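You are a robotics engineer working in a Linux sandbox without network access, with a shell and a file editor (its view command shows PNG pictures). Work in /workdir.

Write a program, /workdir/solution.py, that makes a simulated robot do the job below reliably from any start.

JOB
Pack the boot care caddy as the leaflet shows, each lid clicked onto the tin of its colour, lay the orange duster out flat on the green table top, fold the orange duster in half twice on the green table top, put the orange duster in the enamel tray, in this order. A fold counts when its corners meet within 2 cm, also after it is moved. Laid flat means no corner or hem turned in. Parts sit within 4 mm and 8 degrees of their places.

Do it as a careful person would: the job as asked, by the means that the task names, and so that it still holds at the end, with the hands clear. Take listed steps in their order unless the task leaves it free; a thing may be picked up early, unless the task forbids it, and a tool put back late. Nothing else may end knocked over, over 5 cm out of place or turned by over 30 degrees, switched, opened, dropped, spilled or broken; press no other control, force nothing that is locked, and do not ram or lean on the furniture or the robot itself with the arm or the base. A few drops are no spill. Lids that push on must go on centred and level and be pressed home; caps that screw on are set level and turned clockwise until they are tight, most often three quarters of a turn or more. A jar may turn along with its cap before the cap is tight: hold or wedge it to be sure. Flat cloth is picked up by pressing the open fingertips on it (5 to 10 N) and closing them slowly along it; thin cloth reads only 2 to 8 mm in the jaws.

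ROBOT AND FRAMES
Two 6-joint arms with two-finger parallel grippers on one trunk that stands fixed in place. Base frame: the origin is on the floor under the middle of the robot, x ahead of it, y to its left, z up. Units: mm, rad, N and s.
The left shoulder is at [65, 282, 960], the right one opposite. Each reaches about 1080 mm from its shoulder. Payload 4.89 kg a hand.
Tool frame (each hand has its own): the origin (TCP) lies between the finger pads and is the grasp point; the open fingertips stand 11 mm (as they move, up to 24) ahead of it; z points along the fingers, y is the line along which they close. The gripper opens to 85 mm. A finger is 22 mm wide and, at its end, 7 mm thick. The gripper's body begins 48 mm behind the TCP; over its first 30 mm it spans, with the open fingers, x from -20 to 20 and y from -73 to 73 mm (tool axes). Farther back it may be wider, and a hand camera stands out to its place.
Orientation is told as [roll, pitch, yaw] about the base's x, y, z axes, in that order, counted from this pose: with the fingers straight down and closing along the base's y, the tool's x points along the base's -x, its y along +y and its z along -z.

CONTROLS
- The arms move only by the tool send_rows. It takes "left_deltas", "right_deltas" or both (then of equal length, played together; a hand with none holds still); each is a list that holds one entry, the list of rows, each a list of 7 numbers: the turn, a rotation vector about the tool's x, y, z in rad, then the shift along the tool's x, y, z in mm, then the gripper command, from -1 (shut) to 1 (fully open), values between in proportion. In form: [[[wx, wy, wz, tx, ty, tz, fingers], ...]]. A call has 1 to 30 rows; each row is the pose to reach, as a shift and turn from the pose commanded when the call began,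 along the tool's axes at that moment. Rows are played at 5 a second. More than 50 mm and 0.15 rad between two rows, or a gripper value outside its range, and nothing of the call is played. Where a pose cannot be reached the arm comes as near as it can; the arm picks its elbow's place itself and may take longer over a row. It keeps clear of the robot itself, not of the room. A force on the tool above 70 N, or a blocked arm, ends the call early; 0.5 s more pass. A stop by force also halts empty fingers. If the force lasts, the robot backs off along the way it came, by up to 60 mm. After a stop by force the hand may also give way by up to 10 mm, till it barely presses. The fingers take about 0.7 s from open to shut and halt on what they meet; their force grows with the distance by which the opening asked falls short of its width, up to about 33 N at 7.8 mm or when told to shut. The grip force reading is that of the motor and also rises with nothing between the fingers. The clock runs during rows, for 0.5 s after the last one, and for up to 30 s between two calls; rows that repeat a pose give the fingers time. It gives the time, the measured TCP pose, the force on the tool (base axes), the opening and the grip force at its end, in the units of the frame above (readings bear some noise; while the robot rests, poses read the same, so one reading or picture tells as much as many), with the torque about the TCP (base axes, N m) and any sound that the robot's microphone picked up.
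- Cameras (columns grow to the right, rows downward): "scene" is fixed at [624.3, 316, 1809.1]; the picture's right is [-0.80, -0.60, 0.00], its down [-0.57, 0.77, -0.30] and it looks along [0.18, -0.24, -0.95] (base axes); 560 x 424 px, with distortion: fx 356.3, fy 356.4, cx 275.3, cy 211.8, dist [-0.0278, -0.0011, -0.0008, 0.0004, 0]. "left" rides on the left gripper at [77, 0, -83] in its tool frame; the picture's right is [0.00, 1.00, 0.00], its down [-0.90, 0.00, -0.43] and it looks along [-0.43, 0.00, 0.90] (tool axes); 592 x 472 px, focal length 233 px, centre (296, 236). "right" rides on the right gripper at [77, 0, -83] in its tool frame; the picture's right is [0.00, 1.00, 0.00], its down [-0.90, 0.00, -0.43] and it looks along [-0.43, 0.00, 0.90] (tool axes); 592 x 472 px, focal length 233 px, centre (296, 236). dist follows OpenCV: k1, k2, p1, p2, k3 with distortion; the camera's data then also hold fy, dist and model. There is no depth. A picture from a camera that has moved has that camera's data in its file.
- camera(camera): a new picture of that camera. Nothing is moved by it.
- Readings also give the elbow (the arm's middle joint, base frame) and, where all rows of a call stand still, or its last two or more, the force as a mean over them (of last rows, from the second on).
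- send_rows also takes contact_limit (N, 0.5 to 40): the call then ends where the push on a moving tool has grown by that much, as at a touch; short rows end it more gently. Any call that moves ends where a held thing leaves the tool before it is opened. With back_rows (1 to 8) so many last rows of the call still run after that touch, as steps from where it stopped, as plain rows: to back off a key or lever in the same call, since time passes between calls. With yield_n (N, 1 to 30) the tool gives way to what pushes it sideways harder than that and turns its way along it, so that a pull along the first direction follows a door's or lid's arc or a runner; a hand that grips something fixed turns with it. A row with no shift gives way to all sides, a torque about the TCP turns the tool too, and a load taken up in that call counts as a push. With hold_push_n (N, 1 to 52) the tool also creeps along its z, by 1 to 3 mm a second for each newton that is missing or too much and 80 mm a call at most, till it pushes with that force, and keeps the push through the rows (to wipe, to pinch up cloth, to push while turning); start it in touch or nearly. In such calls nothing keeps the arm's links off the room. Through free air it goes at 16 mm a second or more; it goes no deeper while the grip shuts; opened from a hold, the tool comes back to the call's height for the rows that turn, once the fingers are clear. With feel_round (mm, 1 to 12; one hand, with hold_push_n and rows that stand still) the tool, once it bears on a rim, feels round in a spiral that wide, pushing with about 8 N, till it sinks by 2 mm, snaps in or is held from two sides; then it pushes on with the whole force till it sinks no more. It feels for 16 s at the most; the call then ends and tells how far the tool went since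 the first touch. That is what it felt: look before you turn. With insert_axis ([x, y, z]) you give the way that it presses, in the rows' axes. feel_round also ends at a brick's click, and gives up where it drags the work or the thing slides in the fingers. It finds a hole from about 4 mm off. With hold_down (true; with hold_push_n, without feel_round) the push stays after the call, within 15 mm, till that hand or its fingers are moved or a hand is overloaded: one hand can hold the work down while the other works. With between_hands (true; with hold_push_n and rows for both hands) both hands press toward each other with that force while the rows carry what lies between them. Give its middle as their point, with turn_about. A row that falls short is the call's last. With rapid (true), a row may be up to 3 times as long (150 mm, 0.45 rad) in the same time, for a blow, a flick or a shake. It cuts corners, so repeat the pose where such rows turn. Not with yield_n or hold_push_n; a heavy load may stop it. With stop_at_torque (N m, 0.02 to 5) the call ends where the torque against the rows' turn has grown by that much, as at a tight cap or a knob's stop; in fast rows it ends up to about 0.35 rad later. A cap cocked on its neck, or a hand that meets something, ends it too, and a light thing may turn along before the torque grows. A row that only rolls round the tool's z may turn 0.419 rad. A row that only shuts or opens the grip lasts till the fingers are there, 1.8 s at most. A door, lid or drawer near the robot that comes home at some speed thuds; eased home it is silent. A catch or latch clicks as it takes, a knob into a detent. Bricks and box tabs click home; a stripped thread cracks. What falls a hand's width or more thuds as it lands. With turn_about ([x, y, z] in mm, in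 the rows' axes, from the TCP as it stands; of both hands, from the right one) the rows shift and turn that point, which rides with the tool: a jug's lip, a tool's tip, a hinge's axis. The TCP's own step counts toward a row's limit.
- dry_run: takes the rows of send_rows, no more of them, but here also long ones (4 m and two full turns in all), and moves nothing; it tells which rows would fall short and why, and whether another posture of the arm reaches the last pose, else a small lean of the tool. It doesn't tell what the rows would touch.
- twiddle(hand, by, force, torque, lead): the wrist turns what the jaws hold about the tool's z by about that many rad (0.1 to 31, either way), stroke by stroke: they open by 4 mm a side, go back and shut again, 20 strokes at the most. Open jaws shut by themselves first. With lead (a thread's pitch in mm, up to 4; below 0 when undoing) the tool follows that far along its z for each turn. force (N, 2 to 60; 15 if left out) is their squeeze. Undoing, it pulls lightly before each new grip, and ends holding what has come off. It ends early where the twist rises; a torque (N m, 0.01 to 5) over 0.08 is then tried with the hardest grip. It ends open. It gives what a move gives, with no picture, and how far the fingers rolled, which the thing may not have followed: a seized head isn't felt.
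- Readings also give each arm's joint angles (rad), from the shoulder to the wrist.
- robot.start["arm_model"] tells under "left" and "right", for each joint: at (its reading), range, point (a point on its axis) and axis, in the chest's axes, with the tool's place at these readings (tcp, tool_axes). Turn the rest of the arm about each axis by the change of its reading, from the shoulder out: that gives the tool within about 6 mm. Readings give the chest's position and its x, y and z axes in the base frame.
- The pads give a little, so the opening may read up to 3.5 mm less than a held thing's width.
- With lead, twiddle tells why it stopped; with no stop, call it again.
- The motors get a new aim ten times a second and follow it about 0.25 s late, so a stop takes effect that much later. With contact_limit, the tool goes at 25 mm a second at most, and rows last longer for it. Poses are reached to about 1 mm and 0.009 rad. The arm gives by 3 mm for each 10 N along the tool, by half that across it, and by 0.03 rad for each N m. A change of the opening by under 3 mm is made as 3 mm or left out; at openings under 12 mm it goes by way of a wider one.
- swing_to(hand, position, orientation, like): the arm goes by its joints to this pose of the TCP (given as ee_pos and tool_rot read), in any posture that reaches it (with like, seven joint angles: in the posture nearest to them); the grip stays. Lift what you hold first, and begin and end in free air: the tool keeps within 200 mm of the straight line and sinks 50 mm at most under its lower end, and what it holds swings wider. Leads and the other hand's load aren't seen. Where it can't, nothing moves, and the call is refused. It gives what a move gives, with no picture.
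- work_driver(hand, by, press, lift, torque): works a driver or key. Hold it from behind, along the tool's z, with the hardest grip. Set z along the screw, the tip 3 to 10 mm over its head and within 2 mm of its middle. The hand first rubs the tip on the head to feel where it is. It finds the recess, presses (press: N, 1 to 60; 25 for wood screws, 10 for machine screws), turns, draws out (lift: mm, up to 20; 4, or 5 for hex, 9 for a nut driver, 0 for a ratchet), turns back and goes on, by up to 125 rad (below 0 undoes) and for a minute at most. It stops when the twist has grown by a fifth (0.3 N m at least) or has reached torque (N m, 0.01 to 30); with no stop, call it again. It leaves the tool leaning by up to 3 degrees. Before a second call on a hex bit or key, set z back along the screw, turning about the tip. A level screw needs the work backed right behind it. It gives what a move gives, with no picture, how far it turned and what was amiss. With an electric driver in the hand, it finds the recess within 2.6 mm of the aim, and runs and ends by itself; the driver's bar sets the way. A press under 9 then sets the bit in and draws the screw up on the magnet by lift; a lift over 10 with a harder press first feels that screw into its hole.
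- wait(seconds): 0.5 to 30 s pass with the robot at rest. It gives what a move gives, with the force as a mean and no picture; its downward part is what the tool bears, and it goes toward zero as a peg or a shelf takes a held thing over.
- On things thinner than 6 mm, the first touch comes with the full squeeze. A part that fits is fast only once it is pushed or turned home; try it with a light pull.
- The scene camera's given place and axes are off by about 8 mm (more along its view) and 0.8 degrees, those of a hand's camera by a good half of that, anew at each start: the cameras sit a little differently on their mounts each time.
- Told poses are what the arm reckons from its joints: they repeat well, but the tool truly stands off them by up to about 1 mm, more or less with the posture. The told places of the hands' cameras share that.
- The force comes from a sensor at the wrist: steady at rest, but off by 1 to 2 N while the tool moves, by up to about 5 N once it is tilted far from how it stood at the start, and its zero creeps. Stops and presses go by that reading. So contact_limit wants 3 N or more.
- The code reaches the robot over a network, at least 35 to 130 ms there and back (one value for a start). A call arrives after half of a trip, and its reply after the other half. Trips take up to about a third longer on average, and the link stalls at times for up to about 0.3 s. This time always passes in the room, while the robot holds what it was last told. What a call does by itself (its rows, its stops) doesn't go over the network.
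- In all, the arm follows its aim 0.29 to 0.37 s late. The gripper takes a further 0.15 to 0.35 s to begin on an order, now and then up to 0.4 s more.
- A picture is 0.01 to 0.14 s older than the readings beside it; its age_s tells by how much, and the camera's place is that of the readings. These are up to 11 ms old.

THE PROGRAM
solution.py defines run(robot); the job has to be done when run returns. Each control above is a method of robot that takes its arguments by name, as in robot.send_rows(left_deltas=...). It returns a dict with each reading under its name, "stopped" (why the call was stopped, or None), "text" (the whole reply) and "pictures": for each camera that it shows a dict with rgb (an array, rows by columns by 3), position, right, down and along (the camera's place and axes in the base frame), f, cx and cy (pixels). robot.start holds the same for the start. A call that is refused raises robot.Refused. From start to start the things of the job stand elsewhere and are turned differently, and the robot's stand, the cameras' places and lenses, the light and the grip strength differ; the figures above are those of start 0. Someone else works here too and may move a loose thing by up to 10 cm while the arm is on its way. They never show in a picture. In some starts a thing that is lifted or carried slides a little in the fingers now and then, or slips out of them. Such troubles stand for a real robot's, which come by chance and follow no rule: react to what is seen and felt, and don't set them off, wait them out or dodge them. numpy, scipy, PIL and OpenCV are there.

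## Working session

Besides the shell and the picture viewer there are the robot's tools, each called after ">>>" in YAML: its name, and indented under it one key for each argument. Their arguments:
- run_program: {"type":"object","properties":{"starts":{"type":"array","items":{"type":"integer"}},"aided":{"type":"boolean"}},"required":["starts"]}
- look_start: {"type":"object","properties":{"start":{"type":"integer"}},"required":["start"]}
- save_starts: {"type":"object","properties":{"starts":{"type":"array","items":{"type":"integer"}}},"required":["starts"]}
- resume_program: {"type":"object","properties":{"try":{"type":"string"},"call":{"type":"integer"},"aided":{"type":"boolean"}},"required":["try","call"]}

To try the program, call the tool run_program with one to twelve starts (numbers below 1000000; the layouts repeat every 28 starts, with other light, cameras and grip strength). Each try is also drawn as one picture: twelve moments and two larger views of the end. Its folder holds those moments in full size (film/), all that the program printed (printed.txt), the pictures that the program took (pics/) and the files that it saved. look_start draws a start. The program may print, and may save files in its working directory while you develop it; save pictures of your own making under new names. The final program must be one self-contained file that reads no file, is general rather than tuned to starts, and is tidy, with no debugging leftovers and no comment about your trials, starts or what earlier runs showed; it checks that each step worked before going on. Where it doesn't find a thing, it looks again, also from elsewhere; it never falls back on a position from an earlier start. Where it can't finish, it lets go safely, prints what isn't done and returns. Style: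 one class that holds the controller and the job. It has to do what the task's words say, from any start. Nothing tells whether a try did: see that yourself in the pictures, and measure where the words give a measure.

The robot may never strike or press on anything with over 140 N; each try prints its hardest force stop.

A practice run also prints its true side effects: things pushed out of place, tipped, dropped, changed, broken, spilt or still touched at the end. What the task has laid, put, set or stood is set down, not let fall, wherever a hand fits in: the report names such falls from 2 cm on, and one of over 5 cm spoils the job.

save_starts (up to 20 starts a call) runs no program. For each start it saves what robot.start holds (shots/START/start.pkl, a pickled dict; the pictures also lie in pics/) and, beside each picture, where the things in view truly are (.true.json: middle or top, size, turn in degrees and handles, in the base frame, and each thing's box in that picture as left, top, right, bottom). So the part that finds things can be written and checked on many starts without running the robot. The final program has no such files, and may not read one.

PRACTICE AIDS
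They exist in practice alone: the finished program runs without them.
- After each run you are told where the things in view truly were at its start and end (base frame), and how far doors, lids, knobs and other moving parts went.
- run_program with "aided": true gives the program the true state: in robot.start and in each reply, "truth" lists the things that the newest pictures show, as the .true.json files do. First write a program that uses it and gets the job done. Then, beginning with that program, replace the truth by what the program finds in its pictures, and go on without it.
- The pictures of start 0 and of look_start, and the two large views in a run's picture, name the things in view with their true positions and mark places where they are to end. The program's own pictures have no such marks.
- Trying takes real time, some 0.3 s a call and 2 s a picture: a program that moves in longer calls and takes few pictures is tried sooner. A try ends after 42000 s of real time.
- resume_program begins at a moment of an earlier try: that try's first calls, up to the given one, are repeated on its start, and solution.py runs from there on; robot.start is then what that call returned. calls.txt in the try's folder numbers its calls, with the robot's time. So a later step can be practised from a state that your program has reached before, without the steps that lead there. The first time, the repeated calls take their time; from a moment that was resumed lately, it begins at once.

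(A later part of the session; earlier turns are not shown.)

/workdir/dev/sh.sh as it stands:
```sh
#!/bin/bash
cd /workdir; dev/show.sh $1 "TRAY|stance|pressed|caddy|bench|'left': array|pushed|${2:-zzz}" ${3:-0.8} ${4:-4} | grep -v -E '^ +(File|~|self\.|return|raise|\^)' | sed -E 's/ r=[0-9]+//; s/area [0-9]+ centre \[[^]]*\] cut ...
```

>>> run_program:
  starts: [224,225,226,228,229,231,235,240,243,247,250,251]
  aided: true

```text
start 224: the program ran to its end; ended at 185 s after 104 calls; force stops 0; side effects: none; picture: runs/068_start224/film.png
truly, at the start (base frame, mm): boot care caddy middle [956.0, 351.0, 753.0], turned -92.0 degrees; black polish tin middle [733.0, 222.0, 757.0], turned 140.0 degrees; red polish tin middle [790.0, 25.0, 757.0], turned -13.0 degrees; green polish tin middle [745.0, 407.0, 757.0], turned 74.0 degrees; black shoe brush middle [941.0, 154.0, 757.0], turned -108.0 degrees; yellow shoe brush middle [823.0, 306.0, 757.0], turned -99.0 degrees; leather oil bottle middle [871.0, 130.0, 777.0], turned -4.0 degrees; black tin lid middle [667.0, 135.0, 746.0], turned -94.0 degrees; red tin lid middle [646.0, 439.0, 746.0], turned 39.0 degrees; green tin lid middle [693.0, 322.0, 746.0], turned -125.0 degrees; orange duster middle [941.0, -319.0, 763.0], its own corners [[997.0, -248.0, 744.0], [1008.0, -305.0, 750.0], [828.0, -340.0, 741.0], [893.0, -220.0, 747.0]], 28% lying open; green table top top [850.0, -210.0, 740.0], turned -90.0 degrees; tray top [726.0, -229.0, 744.0], turned -95.0 degrees; enamel tray middle [726.0, -229.0, 752.0], turned -95.0 degrees
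truly, at the end (base frame, mm): boot care caddy middle [956.0, 351.0, 753.0], turned -92.0 degrees; black polish tin middle [981.0, 442.0, 769.0], turned 143.0 degrees; red polish tin middle [951.0, 351.0, 783.0], turned -38.0 degrees; green polish tin middle [745.0, 407.0, 757.0], turned 74.0 degrees; black shoe brush middle [941.0, 154.0, 757.0], turned -108.0 degrees; yellow shoe brush middle [823.0, 306.0, 757.0], turned -99.0 degrees; leather oil bottle middle [871.0, 130.0, 777.0], turned -4.0 degrees; black tin lid middle [667.0, 135.0, 746.0], turned -94.0 degrees; red tin lid middle [646.0, 439.0, 746.0], turned 39.0 degrees; green tin lid middle [693.0, 322.0, 746.0], turned -125.0 degrees; orange duster middle [941.0, -319.0, 763.0], its own corners [[997.0, -248.0, 744.0], [1008.0, -305.0, 750.0], [828.0, -340.0, 741.0], [893.0, -220.0, 747.0]], 28% lying open; green table top top [850.0, -210.0, 740.0], turned -90.0 degrees; tray top [726.0, -229.0, 744.0], turned -95.0 degrees; enamel tray middle [726.0, -229.0, 752.0], turned -95.0 degrees; roller wing nut middle [790.0, -675.0, 883.0], turned -90.0 degrees; end collar middle [790.0, -675.0, 866.0], turned -90.0 degrees
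Not done: pack the caddy, lay the duster flat, fold it once, fold it again, put it in the tray

start 225: the program ran to its end; ended at 1325 s after 646 calls; force stops 0; side effects: none; picture: runs/068_start225/film.png
truly, at the start (base frame, mm): boot care caddy middle [957.0, 293.0, 753.0], turned -122.0 degrees; black polish tin middle [697.0, 294.0, 757.0], turned -1.0 degrees; red polish tin middle [669.0, 92.0, 757.0], turned -62.0 degrees; green polish tin middle [748.0, 166.0, 757.0], turned -89.0 degrees; black shoe brush middle [810.0, 232.0, 757.0], turned -88.0 degrees; yellow shoe brush middle [769.0, 386.0, 757.0], turned -92.0 degrees; leather oil bottle middle [864.0, 10.0, 777.0], turned 19.0 degrees; black tin lid middle [677.0, 193.0, 746.0], turned -95.0 degrees; red tin lid middle [643.0, 383.0, 746.0], turned -79.0 degrees; green tin lid middle [763.0, -64.0, 746.0], turned -130.0 degrees; orange duster middle [938.0, -393.0, 763.0], its own corners [[994.0, -317.0, 747.0], [1004.0, -378.0, 753.0], [832.0, -404.0, 741.0], [897.0, -298.0, 745.0]], 27% lying open; green table top top [850.0, -260.0, 740.0], turned -90.0 degrees; tray top [727.0, -347.0, 744.0], turned -91.0 degrees; enamel tray middle [727.0, -347.0, 752.0], turned -91.0 degrees
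truly, at the end (base frame, mm): boot care caddy middle [958.0, 293.0, 753.0], turned -122.0 degrees; black polish tin middle [1025.0, 359.0, 769.0], turned 9.0 degrees; red polish tin middle [988.0, 302.0, 769.0], turned -52.0 degrees; green polish tin middle [954.0, 243.0, 769.0], turned -79.0 degrees; black shoe brush middle [958.0, 364.0, 769.0], turned 59.0 degrees; yellow shoe brush middle [897.0, 261.0, 769.0], turned -122.0 degrees; leather oil bottle middle [923.0, 193.0, 789.0], turned 81.0 degrees; black tin lid middle [1025.0, 359.0, 783.0], turned -71.0 degrees; red tin lid middle [988.0, 302.0, 783.0], turned -81.0 degrees; green tin lid middle [954.0, 243.0, 783.0], turned -91.0 degrees; orange duster middle [732.0, -322.0, 758.0], its own corners [[665.0, -417.0, 745.0], [671.0, -381.0, 768.0], [653.0, -234.0, 741.0], [678.0, -417.0, 745.0]], 25% lying open; green table top top [850.0, -260.0, 740.0], turned -90.0 degrees; tray top [727.0, -347.0, 744.0], turned -91.0 degrees; enamel tray middle [727.0, -347.0, 752.0], turned -91.0 degrees; rusty toothed disc middle [880.0, -590.0, 746.0], turned -90.0 degrees; toothed disc middle [790.0, -725.0, 854.0], turned -90.0 degrees
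Trying again: the duster's corners were not caught
Trying again: the duster's corners were not caught
Trying again: the duster's corners were not caught
Trying again: the duster's corners were not caught
Trying again: the duster's corners were not caught
Trying again: the duster's corners were not caught
Trying again: the duster's corners were not caught
Trying again: the duster's corners were not caught
Trying again: the duster's corners were not caught
Trying again: the duster's corners were not caught
Trying again: the duster's corners were not caught
Trying again: the duster's corners were not caught
Traceback (most recent call last):
  File "solution.py", line 2146, in run
    else: j.run()
          ~~~~~^^
  File "solution.py", line 2017, in run
    done = 1 + self.finish_duster()
               ~~~~~~~~~~~~~~~~~~^^
  File "solution.py", line 2001, in finish_duster
    self.dbg_round(done)  #DBG
    ~~~~~~~~~~~~~~^^^^^^
  File "solution.py", line 2112, in dbg_round
    if done<4 and self.robot.t>BUDGET+400*(done>0): raise SystemError('budget')
                                                    ^^^^^^^^^^^^^^^^^^^^^^^^^^^
SystemError: budget

start 226: the program ran to its end; ended at 323 s after 214 calls; force stops 0; side effects: none; picture: runs/068_start226/film.png
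truly, at the start (base frame, mm): boot care caddy middle [942.0, 282.0, 753.0], turned 109.0 degrees; black polish tin middle [738.0, 312.0, 757.0], turned -85.0 degrees; red polish tin middle [792.0, 214.0, 757.0], turned -20.0 degrees; green polish tin middle [744.0, 393.0, 757.0], turned -94.0 degrees; black shoe brush middle [768.0, 32.0, 757.0], turned -99.0 degrees; yellow shoe brush middle [803.0, 355.0, 757.0], turned -93.0 degrees; leather oil bottle middle [677.0, 49.0, 777.0], turned -119.0 degrees; black tin lid middle [662.0, 130.0, 746.0], turned -9.0 degrees; red tin lid middle [644.0, 373.0, 746.0], turned -20.0 degrees; green tin lid middle [671.0, 235.0, 746.0], turned -93.0 degrees; orange duster middle [952.0, -349.0, 764.0], its own corners [[1026.0, -280.0, 747.0], [1032.0, -348.0, 744.0], [849.0, -342.0, 741.0], [935.0, -259.0, 747.0]], 28% lying open; green table top top [850.0, -260.0, 740.0], turned -90.0 degrees; tray top [740.0, -289.0, 744.0], turned -97.0 degrees; enamel tray middle [740.0, -289.0, 752.0], turned -97.0 degrees
truly, at the end (base frame, mm): boot care caddy middle [942.0, 282.0, 753.0], turned 109.0 degrees; red polish tin middle [928.0, 253.0, 769.0], turned -20.0 degrees; black shoe brush middle [996.0, 236.0, 769.0], turned -72.0 degrees; yellow shoe brush middle [956.0, 351.0, 769.0], turned 109.0 degrees; leather oil bottle middle [750.0, 156.0, 754.0], turned 144.0 degrees; black tin lid middle [950.0, 188.0, 783.0], turned 3.0 degrees; red tin lid middle [928.0, 253.0, 783.0], turned -55.0 degrees; green tin lid middle [906.0, 317.0, 783.0], turned -123.0 degrees; orange duster middle [952.0, -349.0, 764.0], its own corners [[1026.0, -280.0, 747.0], [1032.0, -348.0, 744.0], [849.0, -342.0, 741.0], [935.0, -259.0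, 747.0]], 28% lying open; green table top top [850.0, -260.0, 740.0], turned -90.0 degrees; tray top [740.0, -289.0, 744.0], turned -97.0 degrees; enamel tray middle [740.0, -289.0, 752.0], turned -97.0 degrees
Not done: pack the caddy, lay the duster flat, fold it once, fold it again, put it in the tray

start 228: the program ran to its end; ended at 1190 s after 564 calls; force stops 0; side effects: none; picture: runs/068_start228/film.png
truly, at the start (base frame, mm): boot care caddy middle [916.0, 132.0, 753.0], turned 87.0 degrees; black polish tin middle [765.0, 334.0, 757.0], turned -173.0 degrees; red polish tin middle [763.0, 241.0, 757.0], turned -83.0 degrees; green polish tin middle [778.0, 158.0, 757.0], turned -137.0 degrees; black shoe brush middle [741.0, -23.0, 757.0], turned 156.0 degrees; yellow shoe brush middle [901.0, 368.0, 757.0], turned 121.0 degrees; leather oil bottle middle [699.0, 120.0, 777.0], turned -58.0 degrees; black tin lid middle [628.0, 166.0, 746.0], turned 111.0 degrees; red tin lid middle [666.0, 394.0, 746.0], turned 121.0 degrees; green tin lid middle [635.0, 295.0, 746.0], turned 96.0 degrees; orange duster middle [950.0, -398.0, 762.0], its own corners [[1001.0, -332.0, 754.0], [1018.0, -386.0, 747.0], [838.0, -395.0, 741.0], [915.0, -293.0, 744.0]], 27% lying open; green table top top [850.0, -260.0, 740.0], turned -90.0 degrees; tray top [723.0, -375.0, 744.0], turned -84.0 degrees; enamel tray middle [723.0, -375.0, 752.0], turned -84.0 degrees
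truly, at the end (base frame, mm): boot care caddy middle [955.0, 133.0, 753.0], turned 90.0 degrees; black polish tin middle [932.0, 42.0, 769.0], turned 168.0 degrees; red polish tin middle [933.0, 110.0, 769.0], turned -90.0 degrees; green polish tin middle [934.0, 177.0, 769.0], turned -127.0 degrees; black shoe brush middle [988.0, 71.0, 769.0], turned 89.0 degrees; yellow shoe brush middle [989.0, 196.0, 769.0], turned -90.0 degrees; leather oil bottle middle [933.0, 236.0, 789.0], turned -110.0 degrees; black tin lid middle [932.0, 42.0, 783.0], turned 91.0 degrees; red tin lid middle [933.0, 110.0, 783.0], turned 66.0 degrees; green tin lid middle [934.0, 177.0, 783.0], turned 54.0 degrees; orange duster middle [805.0, 37.0, 757.0], its own corners [[742.0, 173.0, 741.0], [744.0, -26.0, 741.0], [759.0, -4.0, 747.0], [819.0, 65.0, 752.0]], 21% lying open; green table top top [850.0, -260.0, 740.0], turned -90.0 degrees; tray top [723.0, -375.0, 744.0], turned -84.0 degrees; enamel tray middle [723.0, -375.0, 752.0], turned -84.0 degrees; leaflet middle [1137.0, 209.0, 873.0], turned -97.0 degrees
Trying again: the arms would meet
Traceback (most recent call last):
  File "solution.py", line 2146, in run
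    else: j.run()
          ~~~~~^^
  File "solution.py", line 2017, in run
    done = 1 + self.finish_duster()
               ~~~~~~~~~~~~~~~~~~^^
  File "solution.py", line 2001, in finish_duster
    self.dbg_round(done)  #DBG
    ~~~~~~~~~~~~~~^^^^^^
  File "solution.py", line 2112, in dbg_round
    if done<4 and self.robot.t>BUDGET+400*(done>0): raise SystemError('budget')
                                                    ^^^^^^^^^^^^^^^^^^^^^^^^^^^
SystemError: budget

start 229: the program ran to its end; ended at 1043 s after 467 calls; force stops 0; side effects: none; picture: runs/068_start229/film.png
truly, at the start (base frame, mm): boot care caddy middle [938.0, 215.0, 753.0], turned 73.0 degrees; black polish tin middle [746.0, 290.0, 757.0], turned -97.0 degrees; red polish tin middle [728.0, -14.0, 757.0], turned 120.0 degrees; green polish tin middle [732.0, 379.0, 757.0], turned 156.0 degrees; black shoe brush middle [768.0, 139.0, 757.0], turned -50.0 degrees; yellow shoe brush middle [800.0, 382.0, 757.0], turned -90.0 degrees; leather oil bottle middle [851.0, 22.0, 777.0], turned 72.0 degrees; black tin lid middle [658.0, 172.0, 746.0], turned 114.0 degrees; red tin lid middle [639.0, 391.0, 746.0], turned -63.0 degrees; green tin lid middle [643.0, 258.0, 746.0], turned -88.0 degrees; orange duster middle [930.0, -335.0, 761.0], its own corners [[1000.0, -268.0, 744.0], [1018.0, -326.0, 747.0], [843.0, -330.0, 741.0], [859.0, -253.0, 742.0]], 26% lying open; green table top top [850.0, -260.0, 740.0], turned -90.0 degrees; tray top [729.0, -257.0, 744.0], turned -106.0 degrees; enamel tray middle [729.0, -257.0, 752.0], turned -106.0 degrees
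truly, at the end (base frame, mm): boot care caddy middle [982.0, 214.0, 753.0], turned 83.0 degrees; black polish tin middle [949.0, 126.0, 769.0], turned -101.0 degrees; red polish tin middle [957.0, 193.0, 769.0], turned 140.0 degrees; green polish tin middle [965.0, 261.0, 769.0], turned 154.0 degrees; black shoe brush middle [1008.0, 149.0, 769.0], turned 83.0 degrees; yellow shoe brush middle [1022.0, 274.0, 769.0], turned -96.0 degrees; leather oil bottle middle [971.0, 319.0, 789.0], turned 157.0 degrees; black tin lid middle [949.0, 126.0, 783.0], turned 122.0 degrees; red tin lid middle [957.0, 193.0, 783.0], turned -42.0 degrees; green tin lid middle [965.0, 261.0, 783.0], turned -53.0 degrees; orange duster middle [723.0, -244.0, 751.0], its own corners [[663.0, -301.0, 745.0], [648.0, -301.0, 758.0], [637.0, -296.0, 752.0], [641.0, -294.0, 755.0]], 26% lying open; green table top top [850.0, -260.0, 740.0], turned -90.0 degrees; tray top [730.0, -257.0, 744.0], turned -106.0 degrees; enamel tray middle [730.0, -257.0, 752.0], turned -106.0 degrees
The job is done.

start 231: the program ran to its end; ended at 225 s after 139 calls; force stops 0; side effects: none; picture: runs/068_start231/film.png
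truly, at the start (base frame, mm): boot care caddy middle [920.0, 197.0, 753.0], turned -87.0 degrees; black polish tin middle [727.0, 201.0, 757.0], turned -132.0 degrees; red polish tin middle [748.0, 375.0, 757.0], turned -93.0 degrees; green polish tin middle [731.0, -2.0, 757.0], turned -80.0 degrees; black shoe brush middle [862.0, -13.0, 757.0], turned 97.0 degrees; yellow shoe brush middle [823.0, 370.0, 757.0], turned -90.0 degrees; leather oil bottle middle [808.0, 238.0, 777.0], turned -107.0 degrees; black tin lid middle [721.0, 111.0, 746.0], turned -117.0 degrees; red tin lid middle [656.0, 418.0, 746.0], turned 38.0 degrees; green tin lid middle [696.0, 303.0, 746.0], turned -93.0 degrees; orange duster middle [951.0, -336.0, 763.0], its own corners [[1000.0, -258.0, 744.0], [1024.0, -321.0, 750.0], [863.0, -336.0, 741.0], [894.0, -251.0, 745.0]], 23% lying open; green table top top [850.0, -260.0, 740.0], turned -90.0 degrees; tray top [746.0, -376.0, 744.0], turned -81.0 degrees; enamel tray middle [746.0, -376.0, 752.0], turned -81.0 degrees
truly, at the end (base frame, mm): boot care caddy middle [924.0, 197.0, 753.0], turned -88.0 degrees; black polish tin middle [942.0, 290.0, 769.0], turned -121.0 degrees; black shoe brush middle [899.0, 177.0, 785.0], turned 89.0 degrees; yellow shoe brush middle [823.0, 370.0, 757.0], turned -90.0 degrees; leather oil bottle middle [808.0, 238.0, 777.0], turned -107.0 degrees; black tin lid middle [942.0, 290.0, 783.0], turned -108.0 degrees; red tin lid middle [945.0, 223.0, 783.0], turned -13.0 degrees; green tin lid middle [947.0, 154.0, 783.0], turned -133.0 degrees; orange duster middle [951.0, -336.0, 763.0], its own corners [[1000.0, -258.0, 744.0], [1024.0, -321.0, 750.0], [863.0, -336.0, 741.0], [894.0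, -251.0, 745.0]], 23% lying open; green table top top [850.0, -260.0, 740.0], turned -90.0 degrees; tray top [746.0, -376.0, 744.0], turned -81.0 degrees; enamel tray middle [746.0, -376.0, 752.0], turned -81.0 degrees
Not done: pack the caddy, lay the duster flat, fold it once, fold it again, put it in the tray

start 235: the program ran to its end; ended at 1194 s after 553 calls; force stops 0; side effects: none; picture: runs/068_start235/film.png
truly, at the start (base frame, mm): boot care caddy middle [917.0, 186.0, 753.0], turned -92.0 degrees; black polish tin middle [770.0, -8.0, 757.0], turned -104.0 degrees; red polish tin middle [668.0, 138.0, 757.0], turned -89.0 degrees; green polish tin middle [753.0, 159.0, 757.0], turned -52.0 degrees; black shoe brush middle [784.0, 324.0, 757.0], turned 172.0 degrees; yellow shoe brush middle [803.0, 402.0, 757.0], turned -33.0 degrees; leather oil bottle middle [649.0, -70.0, 777.0], turned -125.0 degrees; black tin lid middle [649.0, 217.0, 746.0], turned -9.0 degrees; red tin lid middle [648.0, 375.0, 746.0], turned -104.0 degrees; green tin lid middle [659.0, 293.0, 746.0], turned -90.0 degrees; orange duster middle [940.0, -324.0, 765.0], its own corners [[1007.0, -254.0, 744.0], [1019.0, -316.0, 749.0], [845.0, -329.0, 741.0], [915.0, -247.0, 748.0]], 25% lying open; green table top top [850.0, -260.0, 740.0], turned -90.0 degrees; tray top [739.0, -307.0, 744.0], turned -99.0 degrees; enamel tray middle [739.0, -307.0, 752.0], turned -99.0 degrees; rusty toothed disc middle [880.0, -590.0, 746.0], turned -90.0 degrees; spacer ring middle [790.0, -725.0, 842.0], turned -90.0 degrees
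truly, at the end (base frame, mm): boot care caddy middle [956.0, 186.0, 753.0], turned -90.0 degrees; black polish tin middle [978.0, 278.0, 769.0], turned -74.0 degrees; red polish tin middle [978.0, 211.0, 769.0], turned -83.0 degrees; green polish tin middle [977.0, 143.0, 769.0], turned -47.0 degrees; black shoe brush middle [920.0, 246.0, 769.0], turned 90.0 degrees; yellow shoe brush middle [920.0, 123.0, 769.0], turned -90.0 degrees; leather oil bottle middle [977.0, 83.0, 789.0], turned -167.0 degrees; black tin lid middle [978.0, 278.0, 783.0], turned -43.0 degrees; red tin lid middle [978.0, 211.0, 783.0], turned -122.0 degrees; green tin lid middle [977.0, 143.0, 783.0], turned -132.0 degrees; orange duster middle [648.0, 5.0, 755.0], its own corners [[709.0, -34.0, 746.0], [624.0, 21.0, 783.0], [584.0, -41.0, 738.0], [646.0, -64.0, 743.0]], 25% lying open; green table top top [850.0, -260.0, 740.0], turned -90.0 degrees; tray top [739.0, -307.0, 744.0], turned -99.0 degrees; enamel tray middle [739.0, -307.0, 752.0], turned -99.0 degrees; leaflet middle [1141.0, 166.0, 873.0], turned -89.0 degrees
Trying again: the arms would meet
Trying again: the duster is not in the fingers
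Traceback (most recent call last):
  File "solution.py", line 2146, in run
    else: j.run()
          ~~~~~^^
  File "solution.py", line 2017, in run
    done = 1 + self.finish_duster()
               ~~~~~~~~~~~~~~~~~~^^
  File "solution.py", line 2001, in finish_duster
    self.dbg_round(done)  #DBG
    ~~~~~~~~~~~~~~^^^^^^
  File "solution.py", line 2112, in dbg_round
    if done<4 and self.robot.t>BUDGET+400*(done>0): raise SystemError('budget')
                                                    ^^^^^^^^^^^^^^^^^^^^^^^^^^^
SystemError: budget

start 240: the program ran to its end; ended at 1771 s after 1253 calls; force stops 1, the hardest at 91 N; side effects: bc cloth on the floor; picture: runs/068_start240/film.png
truly, at the start (base frame, mm): boot care caddy middle [390.0, 502.0, 753.0], turned 174.0 degrees; black polish tin middle [329.0, 377.0, 757.0], turned -131.0 degrees; red polish tin middle [705.0, 268.0, 757.0], turned -172.0 degrees; green polish tin middle [361.0, 247.0, 757.0], turned -103.0 degrees; black shoe brush middle [572.0, 257.0, 757.0], turned 99.0 degrees; yellow shoe brush middle [359.0, 309.0, 757.0], turned -3.0 degrees; leather oil bottle middle [648.0, 386.0, 777.0], turned -17.0 degrees; black tin lid middle [447.0, 171.0, 746.0], turned -31.0 degrees; red tin lid middle [318.0, 157.0, 746.0], turned 13.0 degrees; green tin lid middle [472.0, 321.0, 746.0], turned -122.0 degrees; orange duster middle [1020.0, 445.0, 762.0], its own corners [[944.0, 520.0, 744.0], [1028.0, 547.0, 751.0], [1024.0, 371.0, 762.0], [937.0, 374.0, 745.0]], 25% lying open; green table top top [960.0, 350.0, 740.0], turned 0.0 degrees; tray top [923.0, 227.0, 744.0], turned 7.0 degrees; leaflet middle [495.0, 684.0, 873.0], turned 0.0 degrees
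truly, at the end (base frame, mm): boot care caddy middle [392.0, 503.0, 753.0], turned 174.0 degrees; black shoe brush middle [460.0, 531.0, 769.0], turned 174.0 degrees; yellow shoe brush middle [334.0, 546.0, 769.0], turned -6.0 degrees; leather oil bottle middle [287.0, 493.0, 789.0], turned -10.0 degrees; black tin lid middle [481.0, 473.0, 783.0], turned 11.0 degrees; red tin lid middle [414.0, 478.0, 783.0], turned 67.0 degrees; green tin lid middle [346.0, 486.0, 784.0], turned -81.0 degrees; orange duster middle [537.0, -15.0, 9.0], its own corners [[458.0, -107.0, 1.0], [560.0, -143.0, 14.0], [470.0, -31.0, 7.0], [442.0, 92.0, 18.0]], 38% lying open; green table top top [960.0, 350.0, 740.0], turned 0.0 degrees; tray top [924.0, 227.0, 744.0], turned 7.0 degrees; leaflet middle [495.0, 684.0, 873.0], turned 0.0 degrees
Trying again: the duster is not to be seen
Trying again: the duster is not to be seen
Trying again: the duster is not to be seen
Trying again: the duster is not to be seen
Trying again: the duster is not to be seen
Trying again: the duster is not to be seen
Trying again: the duster is not to be seen
Trying again: the duster is not to be seen
Trying again: the duster is not to be seen
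Trying again: the duster is not to be seen
Trying again: the duster is not to be seen
Trying again: the duster is not to be seen
Trying again: the duster is not to be seen
Trying again: the duster is not to be seen
Trying again: the duster is not to be seen
Trying again: the duster is not to be seen
Trying again: the duster is not to be seen
Trying again: the duster is not to be seen
Trying again: the duster is not to be seen
Trying again: the duster is not to be seen
Trying again: the duster is not to be seen
Trying again: the duster is not to be seen
Trying again: the duster is not to be seen
Trying again: the duster is not to be seen
Trying again: the duster is not to be seen
Trying again: the duster is not to be seen
Trying again: the duster is not to be seen
Trying again: the duster is not to be seen
Trying again: the duster is not to be seen
Trying again: the duster is not to be seen
Trying again: the duster is not to be seen
Not done: fold it once, fold it again, put it in the tray

start 243: the program ran to its end; ended at 2186 s after 1345 calls; force stops 0; side effects: bc cloth on the floor; picture: runs/068_start243/film.png
truly, at the start (base frame, mm): boot care caddy middle [969.0, 362.0, 753.0], turned -78.0 degrees; black polish tin middle [765.0, 204.0, 757.0], turned 37.0 degrees; red polish tin middle [852.0, 43.0, 757.0], turned 48.0 degrees; green polish tin middle [707.0, 409.0, 757.0], turned -85.0 degrees; black shoe brush middle [854.0, 159.0, 757.0], turned 109.0 degrees; yellow shoe brush middle [792.0, 389.0, 757.0], turned -77.0 degrees; leather oil bottle middle [657.0, 175.0, 777.0], turned -33.0 degrees; black tin lid middle [668.0, 246.0, 746.0], turned -90.0 degrees; red tin lid middle [620.0, 460.0, 746.0], turned -179.0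 degrees; green tin lid middle [622.0, 342.0, 746.0], turned -139.0 degrees; orange duster middle [943.0, -335.0, 762.0], its own corners [[1015.0, -256.0, 749.0], [1008.0, -320.0, 757.0], [835.0, -334.0, 741.0], [924.0, -246.0, 745.0]], 27% lying open; green table top top [850.0, -210.0, 740.0], turned -90.0 degrees; tray top [715.0, -183.0, 744.0], turned -97.0 degrees; enamel tray middle [715.0, -183.0, 752.0], turned -97.0 degrees
truly, at the end (base frame, mm): boot care caddy middle [969.0, 362.0, 753.0], turned -78.0 degrees; black polish tin middle [973.0, 457.0, 769.0], turned 54.0 degrees; red polish tin middle [985.0, 390.0, 769.0], turned 66.0 degrees; green polish tin middle [999.0, 324.0, 769.0], turned -91.0 degrees; black shoe brush middle [923.0, 414.0, 769.0], turned 101.0 degrees; yellow shoe brush middle [947.0, 291.0, 769.0], turned -79.0 degrees; leather oil bottle middle [1011.0, 265.0, 789.0], turned -16.0 degrees; black tin lid middle [973.0, 457.0, 783.0], turned -36.0 degrees; red tin lid middle [985.0, 390.0, 783.0], turned 139.0 degrees; green tin lid middle [999.0, 324.0, 783.0], turned -169.0 degrees; orange duster middle [544.0, -148.0, 9.0], its own corners [[609.0, -16.0, 1.0], [674.0, -258.0, 1.0], [556.0, -251.0, 1.0], [475.0, -138.0, 1.0]], 46% lying open; green table top top [850.0, -210.0, 740.0], turned -90.0 degrees; tray top [715.0, -183.0, 744.0], turned -97.0 degrees
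Trying again: the duster is not to be seen
Trying again: the duster is not to be seen
Trying again: the duster is not to be seen
Trying again: the duster is not to be seen
Trying again: the duster is not to be seen
Trying again: the duster is not to be seen
Trying again: the duster is not to be seen
Trying again: the duster is not to be seen
Trying again: the duster is not to be seen
Trying again: the duster is not to be seen
Trying again: the duster is not to be seen
Trying again: the duster is not to be seen
Trying again: the duster is not to be seen
Trying again: the duster is not to be seen
Trying again: the duster is not to be seen
Trying again: the duster is not to be seen
Trying again: the duster is not to be seen
Trying again: the duster is not to be seen
Trying again: the duster is not to be seen
Trying again: the duster is not to be seen
Trying again: the duster is not to be seen
Trying again: the duster is not to be seen
Trying again: the duster is not to be seen
Trying again: the duster is not to be seen
Trying again: the duster is not to be seen
Trying again: the duster is not to be seen
Trying again: the duster is not to be seen
Trying again: the duster is not to be seen
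Trying again: the duster is not to be seen
Trying again: the duster is not to be seen
Not done: fold it once, fold it again, put it in the tray

start 247: the program ran to its end; ended at 820 s after 407 calls; force stops 0; side effects: none; picture: runs/068_start247/film.png
truly, at the start (base frame, mm): boot care caddy middle [935.0, 182.0, 753.0], turned -89.0 degrees; black polish tin middle [737.0, 289.0, 757.0], turned -96.0 degrees; red polish tin middle [816.0, 249.0, 757.0], turned -29.0 degrees; green polish tin middle [740.0, 385.0, 757.0], turned -99.0 degrees; black shoe brush middle [750.0, 151.0, 757.0], turned -168.0 degrees; yellow shoe brush middle [807.0, 371.0, 757.0], turned -88.0 degrees; leather oil bottle middle [791.0, -40.0, 777.0], turned 62.0 degrees; black tin lid middle [771.0, 51.0, 746.0], turned 163.0 degrees; red tin lid middle [640.0, 385.0, 746.0], turned 4.0 degrees; green tin lid middle [649.0, 237.0, 746.0], turned -77.0 degrees; orange duster middle [938.0, -355.0, 764.0], its own corners [[1019.0, -285.0, 755.0], [1014.0, -360.0, 744.0], [832.0, -346.0, 741.0], [908.0, -253.0, 744.0]], 28% lying open; green table top top [850.0, -260.0, 740.0], turned -90.0 degrees; tray top [727.0, -310.0, 744.0], turned -95.0 degrees; enamel tray middle [727.0, -310.0, 752.0], turned -95.0 degrees
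truly, at the end (base frame, mm): boot care caddy middle [973.0, 182.0, 753.0], turned -90.0 degrees; black polish tin middle [995.0, 274.0, 769.0], turned -101.0 degrees; red polish tin middle [995.0, 206.0, 769.0], turned -35.0 degrees; green polish tin middle [995.0, 138.0, 769.0], turned -117.0 degrees; black shoe brush middle [937.0, 243.0, 769.0], turned 90.0 degrees; yellow shoe brush middle [938.0, 118.0, 769.0], turned 90.0 degrees; leather oil bottle middle [995.0, 79.0, 789.0], turned 79.0 degrees; black tin lid middle [995.0, 274.0, 783.0], turned 170.0 degrees; red tin lid middle [995.0, 206.0, 783.0], turned -50.0 degrees; green tin lid middle [995.0, 138.0, 783.0], turned -120.0 degrees; orange duster middle [727.0, -303.0, 748.0], its own corners [[654.0, -366.0, 751.0], [659.0, -376.0, 745.0], [659.0, -376.0, 747.0], [651.0, -368.0, 749.0]], 27% lying open; green table top top [850.0, -260.0, 740.0], turned -90.0 degrees; tray top [727.0, -310.0, 744.0], turned -95.0 degrees; enamel tray middle [727.0, -310.0, 752.0], turned -95.0 degrees
The job is done.

start 250: the program ran to its end; ended at 592 s after 330 calls; force stops 0; side effects: bc cloth is still touched; picture: runs/068_start250/film.png
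truly, at the start (base frame, mm): boot care caddy middle [447.0, 510.0, 753.0], turned -149.0 degrees; black polish tin middle [256.0, 471.0, 757.0], turned 92.0 degrees; red polish tin middle [417.0, 298.0, 757.0], turned 1.0 degrees; green polish tin middle [250.0, 324.0, 757.0], turned -26.0 degrees; black shoe brush middle [545.0, 334.0, 757.0], turned 164.0 degrees; yellow shoe brush middle [367.0, 368.0, 757.0], turned 179.0 degrees; leather oil bottle middle [335.0, 318.0, 777.0], turned 123.0 degrees; black tin lid middle [524.0, 222.0, 746.0], turned 120.0 degrees; red tin lid middle [269.0, 226.0, 746.0], turned 165.0 degrees; green tin lid middle [410.0, 211.0, 746.0], turned 18.0 degrees; orange duster middle [970.0, 499.0, 764.0], its own corners [[906.0, 569.0, 744.0], [968.0, 591.0, 744.0], [960.0, 415.0, 760.0], [877.0, 482.0, 744.0]], 26% lying open; green table top top [910.0, 400.0, 740.0], turned 0.0 degrees; tray top [957.0, 314.0, 744.0], turned 0.0 degrees; leaflet middle [445.0, 734.0, 873.0], turned 0.0 degrees
truly, at the end (base frame, mm): boot care caddy middle [444.0, 559.0, 753.0], turned -167.0 degrees; black polish tin middle [539.0, 558.0, 769.0], turned 57.0 degrees; red polish tin middle [472.0, 543.0, 769.0], turned 14.0 degrees; green polish tin middle [406.0, 527.0, 769.0], turned -26.0 degrees; black shoe brush middle [497.0, 607.0, 769.0], turned -168.0 degrees; yellow shoe brush middle [377.0, 580.0, 769.0], turned -167.0 degrees; leather oil bottle middle [348.0, 515.0, 789.0], turned 124.0 degrees; black tin lid middle [539.0, 558.0, 783.0], turned 144.0 degrees; red tin lid middle [472.0, 543.0, 783.0], turned -171.0 degrees; green tin lid middle [406.0, 527.0, 783.0], turned 44.0 degrees; orange duster middle [557.0,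 319.0, 766.0], its own corners [[648.0, 249.0, 769.0], [486.0, 363.0, 763.0], [512.0, 413.0, 749.0], [633.0, 233.0, 771.0]], 20% lying open; green table top top [910.0, 400.0, 740.0], turned 0.0 degrees; tray top [957.0, 314.0, 744.0], turned 0.0 degrees; leaflet middle [445.0, 738.0, 873.0], turned 1.0 degrees; enamel tray middle [957.0, 314.0, 752.0], turned 0.0 degrees
Trying again: the hands cannot get at the duster
Trying again: the duster was not caught
Trying again: the hands cannot get at the duster
Trying again: the duster is not in the fingers
Trying again: the arms would meet
Trying again: the arms would meet
Trying again: the arms would meet
Trying again: the arms would meet
Trying again: the arms would meet
Trying again: the arms would meet
Trying again: the arms would meet
Trying again: the arms would meet
Trying again: the arms would meet
Trying again: the arms would meet
Trying again: the arms would meet
Trying again: the arms would meet
Trying again: the arms would meet
Trying again: the arms would meet
Trying again: the arms would meet
Trying again: the arms would meet
Trying again: the arms would meet
Trying again: the arms would meet
Trying again: the arms would meet
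Trying again: the arms would meet
Trying again: the arms would meet
Trying again: the arms would meet
Trying again: the arms would meet
Trying again: the arms would meet
Trying again: the arms would meet
Trying again: the arms would meet
Trying again: the arms would meet
Trying again: the arms would meet
Trying again: the arms would meet
Trying again: the arms would meet
Trying again: the arms would meet
Trying again: the arms would meet
Trying again: the arms would meet
Trying again: the arms would meet
Trying again: the arms would meet
Trying again: the arms would meet
Stopped: the arms would meet
Not done: lay the duster flat, fold it once, fold it again, put it in the tray

start 251: the program ran to its end; ended at 1114 s after 487 calls; force stops 0; side effects: none; picture: runs/068_start251/film.png
truly, at the start (base frame, mm): boot care caddy middle [917.0, 233.0, 753.0], turned -90.0 degrees; black polish tin middle [768.0, -29.0, 757.0], turned 169.0 degrees; red polish tin middle [740.0, 207.0, 757.0], turned -159.0 degrees; green polish tin middle [735.0, 313.0, 757.0], turned 91.0 degrees; black shoe brush middle [773.0, 71.0, 757.0], turned -56.0 degrees; yellow shoe brush middle [820.0, 317.0, 757.0], turned -83.0 degrees; leather oil bottle middle [1016.0, 191.0, 777.0], turned 70.0 degrees; black tin lid middle [683.0, 118.0, 746.0], turned -80.0 degrees; red tin lid middle [654.0, 345.0, 746.0], turned -91.0 degrees; green tin lid middle [662.0, 243.0, 746.0], turned -94.0 degrees; orange duster middle [942.0, -393.0, 763.0], its own corners [[1008.0, -317.0, 750.0], [1019.0, -372.0, 747.0], [852.0, -397.0, 741.0], [883.0, -293.0, 744.0]], 29% lying open; green table top top [850.0, -310.0, 740.0], turned -90.0 degrees; tray top [725.0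, -390.0, 744.0], turned -91.0 degrees; enamel tray middle [725.0, -390.0, 752.0], turned -91.0 degrees; rusty toothed disc middle [880.0, -640.0, 746.0], turned -90.0 degrees
truly, at the end (base frame, mm): boot care caddy middle [919.0, 233.0, 753.0], turned -91.0 degrees; red polish tin middle [941.0, 258.0, 769.0], turned -154.0 degrees; black shoe brush middle [885.0, 297.0, 769.0], turned 89.0 degrees; yellow shoe brush middle [882.0, 171.0, 769.0], turned -91.0 degrees; leather oil bottle middle [939.0, 131.0, 789.0], turned -8.0 degrees; black tin lid middle [941.0, 325.0, 783.0], turned -62.0 degrees; red tin lid middle [941.0, 258.0, 783.0], turned -134.0 degrees; green tin lid middle [940.0, 189.0, 783.0], turned -137.0 degrees; orange duster middle [728.0, -185.0, 753.0], its own corners [[682.0, -289.0, 742.0], [769.0, -279.0, 761.0], [715.0, -93.0, 744.0], [684.0, -212.0, 741.0]], 37% lying open; green table top top [850.0, -310.0, 740.0], turned -90.0 degrees; tray top [725.0, -391.0, 744.0], turned -91.0 degrees; enamel tray middle [725.0, -391.0, 752.0], turned -91.0 degrees
Trying again: the arms would meet
Trying again: the arms would meet
Trying again: the arms would meet
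Trying again: the arms would meet
Trying again: the arms would meet
Trying again: the arms would meet
Trying again: the hands cannot get at the duster
Trying again: the arms would meet
Trying again: the arms would meet
Trying again: the arms would meet
Trying again: the arms would meet
Trying again: the arms would meet
Trying again: the arms would meet
Trying again: the arms would meet
Trying again: the arms would meet
Trying again: the arms would meet
Trying again: the arms would meet
Trying again: the arms would meet
Trying again: the arms would meet
Trying again: the arms would meet
Trying again: the arms would meet
Trying again: the arms would meet
Trying again: the arms would meet
Trying again: the arms would meet
Trying again: the arms would meet
Traceback (most recent call last):
  File "solution.py", line 2146, in run
    else: j.run()
          ~~~~~^^
  File "solution.py", line 2017, in run
    done = 1 + self.finish_duster()
               ~~~~~~~~~~~~~~~~~~^^
  File "solution.py", line 2001, in finish_duster
    self.dbg_round(done)  #DBG
    ~~~~~~~~~~~~~~^^^^^^
  File "solution.py", line 2112, in dbg_round
    if done<4 and self.robot.t>BUDGET+400*(done>0): raise SystemError('budget')
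                                                    ^^^^^^^^^^^^^^^^^^^^^^^^^^^
SystemError: budget
```

```bash
cd /workdir; for s in "224 red tin" "226 oil bottle" "231 black brush"; do set -- $s; echo == $1; grep -A9 -m1 "TOOK $2 $3" runs/068_start$1/dbg.txt | sed -E 's/ r=[0-9]+//; s/ +/ /g' | cut -c1-230; done; grep -l -E "left the tool|leaves|slipped" runs/0[0-6]*/dbg.txt | wc -l; grep -h -o -E "stopped[^|]{0,70}" runs/0*/dbg.txt | sed -E 's/[0-9.]+/N/g' | sort | uniq -c | sort -rn | head
```

```text
== 224
 28 t=63 TOOK red tin pitch 5 hold [-1.3 0. 40.4] room 62.5 5.0 roll 0.0 w 49.6 err [-0.2 0.8 0. ] yaw 0.0 tilt 0.0/0 @28
 [29 t=66.5] stopped in row 14 (left hand): the held thing left the tool; the commanded pose is now the measured one
 67 t=126 TOOK red tin None False
 85 t=153 TOOK red tin None False
103 t=180 TOOK red tin None False
== 226
138 t=227 TOOK oil bottle pitch 0 hold [ 0. 0. 51.4] room 372.2 13.5 roll 0.0 w 28.1 err [ 0.1 -0.7 0.5] yaw 0.0 tilt 0.0/0 @138
 [139 t=228.7] stopped in row 6 (left hand): the held thing left the tool; the commanded pose is now the measured one
177 t=275 TOOK oil bottle None False
195 t=297 TOOK oil bottle None False
213 t=318 TOOK oil bottle None False
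== 231
117 t=189 TOOK black brush pitch 0 hold [ 0. 0. 43.4] room 69.1 5.5 roll 0.0 w 28.1 err [-0.1 -0.3 0. ] yaw 0.2 tilt 0.0/0 @117
 [118 t=192.2] stopped in row 10 (left hand): the held thing left the tool; the commanded pose is now the measured one
138 t=219 TOOK black brush None err [ -16.4 -581.8 -28. ] yaw -88.8 tilt 0.0/55 @138
138 t=219 TOOK black brush None err [ -16.4 -581.8 -28. ] yaw -88.8 tilt 0.0/55 @138
138 t=219 TOOK black brush None err [ -16.4 -581.8 -28. ] yaw -88.8 tilt 0.0/55 @138
20
    283 stopped in row N (left hand): the force on the tool changed by as much as was
     24 stopped in row N (right hand): the force on the tool changed by as much as wa
     14 stopped in row N (left hand): the held thing left the tool; the commanded pos
     13 stopped in row N (left hand): it sank and bears again, or is held from two si
      7 stopped in row N (right hand): the held thing left the tool; the commanded po
      3 stopped in row N (right hand): the held thing left the tool; the commanded p
      2 stopped in row N (left hand): the held thing left the tool; the commanded po
      1 stopped in row N (left hand): the force on the tool passed its limit at N N 
      1 stopped in row N (left hand): the arm was blocked (forearm on the other arm);
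```

```bash
cd /workdir && for f in $(grep -l "left the tool" runs/0*/dbg.txt); do echo "== $f"; grep -B1 -A1 "left the tool" $f | sed -E 's/ r=[0-9]+//; s/ +/ /g; s/pitch.*roll [-0-9.]+//; s/: the held.*//' | cut -c1-110 | tr '\n' '|'; echo; done | cut -c1-330; echo; grep -l TOOK runs/0*/dbg.txt | wc -l
```

```text
== runs/008_start126/dbg.txt
 46 t=86 TOOK green tin  w 50.0 err [-0.2 0.8 0. ] yaw 0.0 tilt 0.0/0 @46| [47 t=87.5] stopped in row 4 (left hand)| 60 t=105 TOOK green tin  w 50.0 err [-0.2 0.6 0. ] yaw 0.0 tilt 0.0/0 @60|
== runs/010_start113/dbg.txt
 17 t=320 pinched left tip [698.4 193.2 742.3] F [-0.1 2.4 7.3] w 2.9 | right tip [700.6 13.2 746.4] F [-0.4 -| [18 t=321.7] stopped in row 4 (right hand)| 18 t=322 hang left tip [698.4 193.3 838.9] F [ 1.2 -0.6 -1.9] w 2.9 | right tip [700.6 12.7 840.9] F [ 0.4 0.|
== runs/024_start126/dbg.txt
 35 t=487 pressed| [36 t=489.4] stopped in row 4 (left hand)| 36 t=489 pinched left tip [748.3 184.8 737.1] F [-0.1 -0.4 -0.5] w 57.5 | right tip [751.5 -73. 737.2] F [0.1|
== runs/025_start126/dbg.txt
 9 t=490 pressed| [10 t=491.8] stopped in row 3 (left hand)| 11 t=502 pinched left tip [749.7 184.3 740.9] F [-0.8 0. 5.9] w 3.2 | right tip [752.2 -72.8 740.6] F [-0.4 -|
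== runs/044_start197/dbg.txt
 56 t=106 TOOK black lid  w 56.5 err [ 0.1 -0.3 0. ] yaw 0.0 tilt 0.0/0 @56| [57 t=107.9] stopped in row 6 (left hand)| 70 t=128 TOOK black lid  w 56.8 err [-0.1 0.8 0. ] yaw 0.0 tilt 0.0/0 @70|
== runs/044_start200/dbg.txt
469 t=953 pinched left tip [721.8 27.3 740.6] F [-1.5 1.5 5.8] w 1.6 | right tip [ 791. -106.9 753. ] F [ 0.3 | [472 t=961.1] stopped in row 2 (left hand)|472 t=961 TROUBLE the duster is not in the fingers 18 ['finish_duster', 'flatten', 'spread', 'carry', 'check_g|
== runs/044_start215/dbg.txt
511 t=919 pressed right tip [ 867.3 -857.2 738.8] F [0. 0. 1.] w 48.0 || [512 t=923.0] stopped in row 10 (right hand)|513 t=925 pinched right tip [ 867.2 -856.2 739.7] F [-3.3 1.8 6.7] w 0.0 ||--|538 t=988 pinched left tip [955.8 -13. 746.3] F [-2.6 -1.7 6. ] w 0.0 | right tip [ 460.3 -420.5 1006.2] F [0.| [539 t=988.6] stopped 
== runs/058_start196/dbg.txt
247 t=478 stance None None| [249 t=482.7] stopped in row 10 (right hand)|250 t=485 stance None None|
== runs/058_start197/dbg.txt
380 t=807 pinched right tip [711. 61.9 741.4] F [ 0.2 -0.4 5.1] w 6.5 || [381 t=808.4] stopped in row 4 (right hand)|381 t=808 TROUBLE the duster is not in the fingers 18 ['finish_duster', 'flatten', 'take_hem', 'lift_heap', 'c|--|447 t=973 pinched left tip [785.8 82. 751.3] F [0.2 0.9 0.6] w 2.5 | right tip [632. 11.5 740.8] F 
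== runs/058_start205/dbg.txt
281 t=578 stance None None| [283 t=582.7] stopped in row 6 (left hand)|288 t=592 CLOTH area 72421 centre [740. -17.1] cut True open 0.86 top 764.0 [[858, -192, 742], [887, 88, 746],|
== runs/058_start207/dbg.txt
190 t=335 pinched left tip [ 720.6 -291. 748.3] F [-8.7 8.5 35.1] w 0.0 | right tip [ 905.9 -309.8 746.8] F [-| [191 t=337.9] stopped in row 10 (right hand)|191 t=338 TROUBLE the duster is not in the fingers 18 ['finish_duster', 'flatten', 'take_hem', 'lift_heap', 'c|--|390 t=800 stance None None| [394 t=810.1] stopped in row 4 
== runs/058_start215/dbg.txt
 28 t=59 TOOK red tin  w 49.6 err [0.2 1. 0. ] yaw 0.0 tilt 0.0/0 @28| [29 t=60.4] stopped in row 5 (left hand)| 40 t=77 TOOK red tin  w 49.6 err [0.3 0.8 0. ] yaw 0.0 tilt 0.0/0 @40|--|154 t=254 TOOK oil bottle  w 27.9 err [ 0.6 0.5 -0.5] yaw 0.0 tilt 0.0/0 @154| [155 t=256.2] stopped in row 6 (left hand)|170 t=275 TOOK oil bot
== runs/068_start224/dbg.txt
 28 t=63 TOOK red tin  w 49.6 err [-0.2 0.8 0. ] yaw 0.0 tilt 0.0/0 @28| [29 t=66.5] stopped in row 14 (left hand)| 67 t=126 TOOK red tin None False|
== runs/068_start225/dbg.txt
151 t=257 TOOK oil bottle  w 27.7 err [0.3 0.9 0.5] yaw 0.0 tilt 0.0/0 @151| [152 t=258.9] stopped in row 5 (left hand)|157 t=267 TOOK oil bottle  w 27.7 err [ 0.6 0.4 -0.5] yaw 0.0 tilt 0.0/0 @157|
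== runs/068_start226/dbg.txt
138 t=227 TOOK oil bottle  w 28.1 err [ 0.1 -0.7 0.5] yaw 0.0 tilt 0.0/0 @138| [139 t=228.7] stopped in row 6 (left hand)|177 t=275 TOOK oil bottle None False|
== runs/068_start228/dbg.txt
138 t=234 TOOK oil bottle  w 27.6 err [0.1 0.1 0.5] yaw 0.0 tilt 0.0/0 @138| [139 t=235.1] stopped in row 5 (left hand)|144 t=243 TOOK oil bottle  w 27.6 err [-0. 0.3 -0.5] yaw 0.0 tilt 0.0/0 @144|
== runs/068_start229/dbg.txt
233 t=470 stance None None| [237 t=479.8] stopped in row 4 (right hand)|240 t=486 CLOTH area 75681 centre [754.2 29.9] cut False open 0.87 top 761.0 [[656, 198, 746], [600, -73, 749]|--|255 t=525 stance None None| [259 t=534.3] stopped in row 4 (right hand)|262 t=540 CLOTH area 63552 centre [785. 44.] cut False open 0.75 top 769
== runs/068_start231/dbg.txt
 14 t=36 TOOK black tin  w 49.6 err [-0.3 -0.8 0. ] yaw 0.0 tilt 0.0/0 @14| [15 t=37.6] stopped in row 4 (left hand)| 20 t=45 TOOK black tin  w 49.2 err [-0.7 0.2 0. ] yaw 0.0 tilt 0.0/0 @20|--|117 t=189 TOOK black brush  w 28.1 err [-0.1 -0.3 0. ] yaw 0.2 tilt 0.0/0 @117| [118 t=192.2] stopped in row 10 (left hand)|138 t=219 TO
== runs/068_start250/dbg.txt
289 t=542 pinched left tip [529.8 407.7 752.6] F [-0.1 -1.1 -0.9] w 0.8 | right tip [594.7 277. 746.1] F [ 1.1| [290 t=543.6] stopped in row 5 (left hand)|290 t=544 TROUBLE the duster is not in the fingers 19 ['finish_duster', 'flatten', 'spread', 'hang', 'carry', |
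== runs/068_start251/dbg.txt
350 t=734 stance None None| [354 t=743.9] stopped in row 5 (right hand)|357 t=750 CLOTH area 32515 centre [ 721.7 -185.1] cut True open 0.37 top 789.0 [[682, -289, 742], [769, -279, |

48
```

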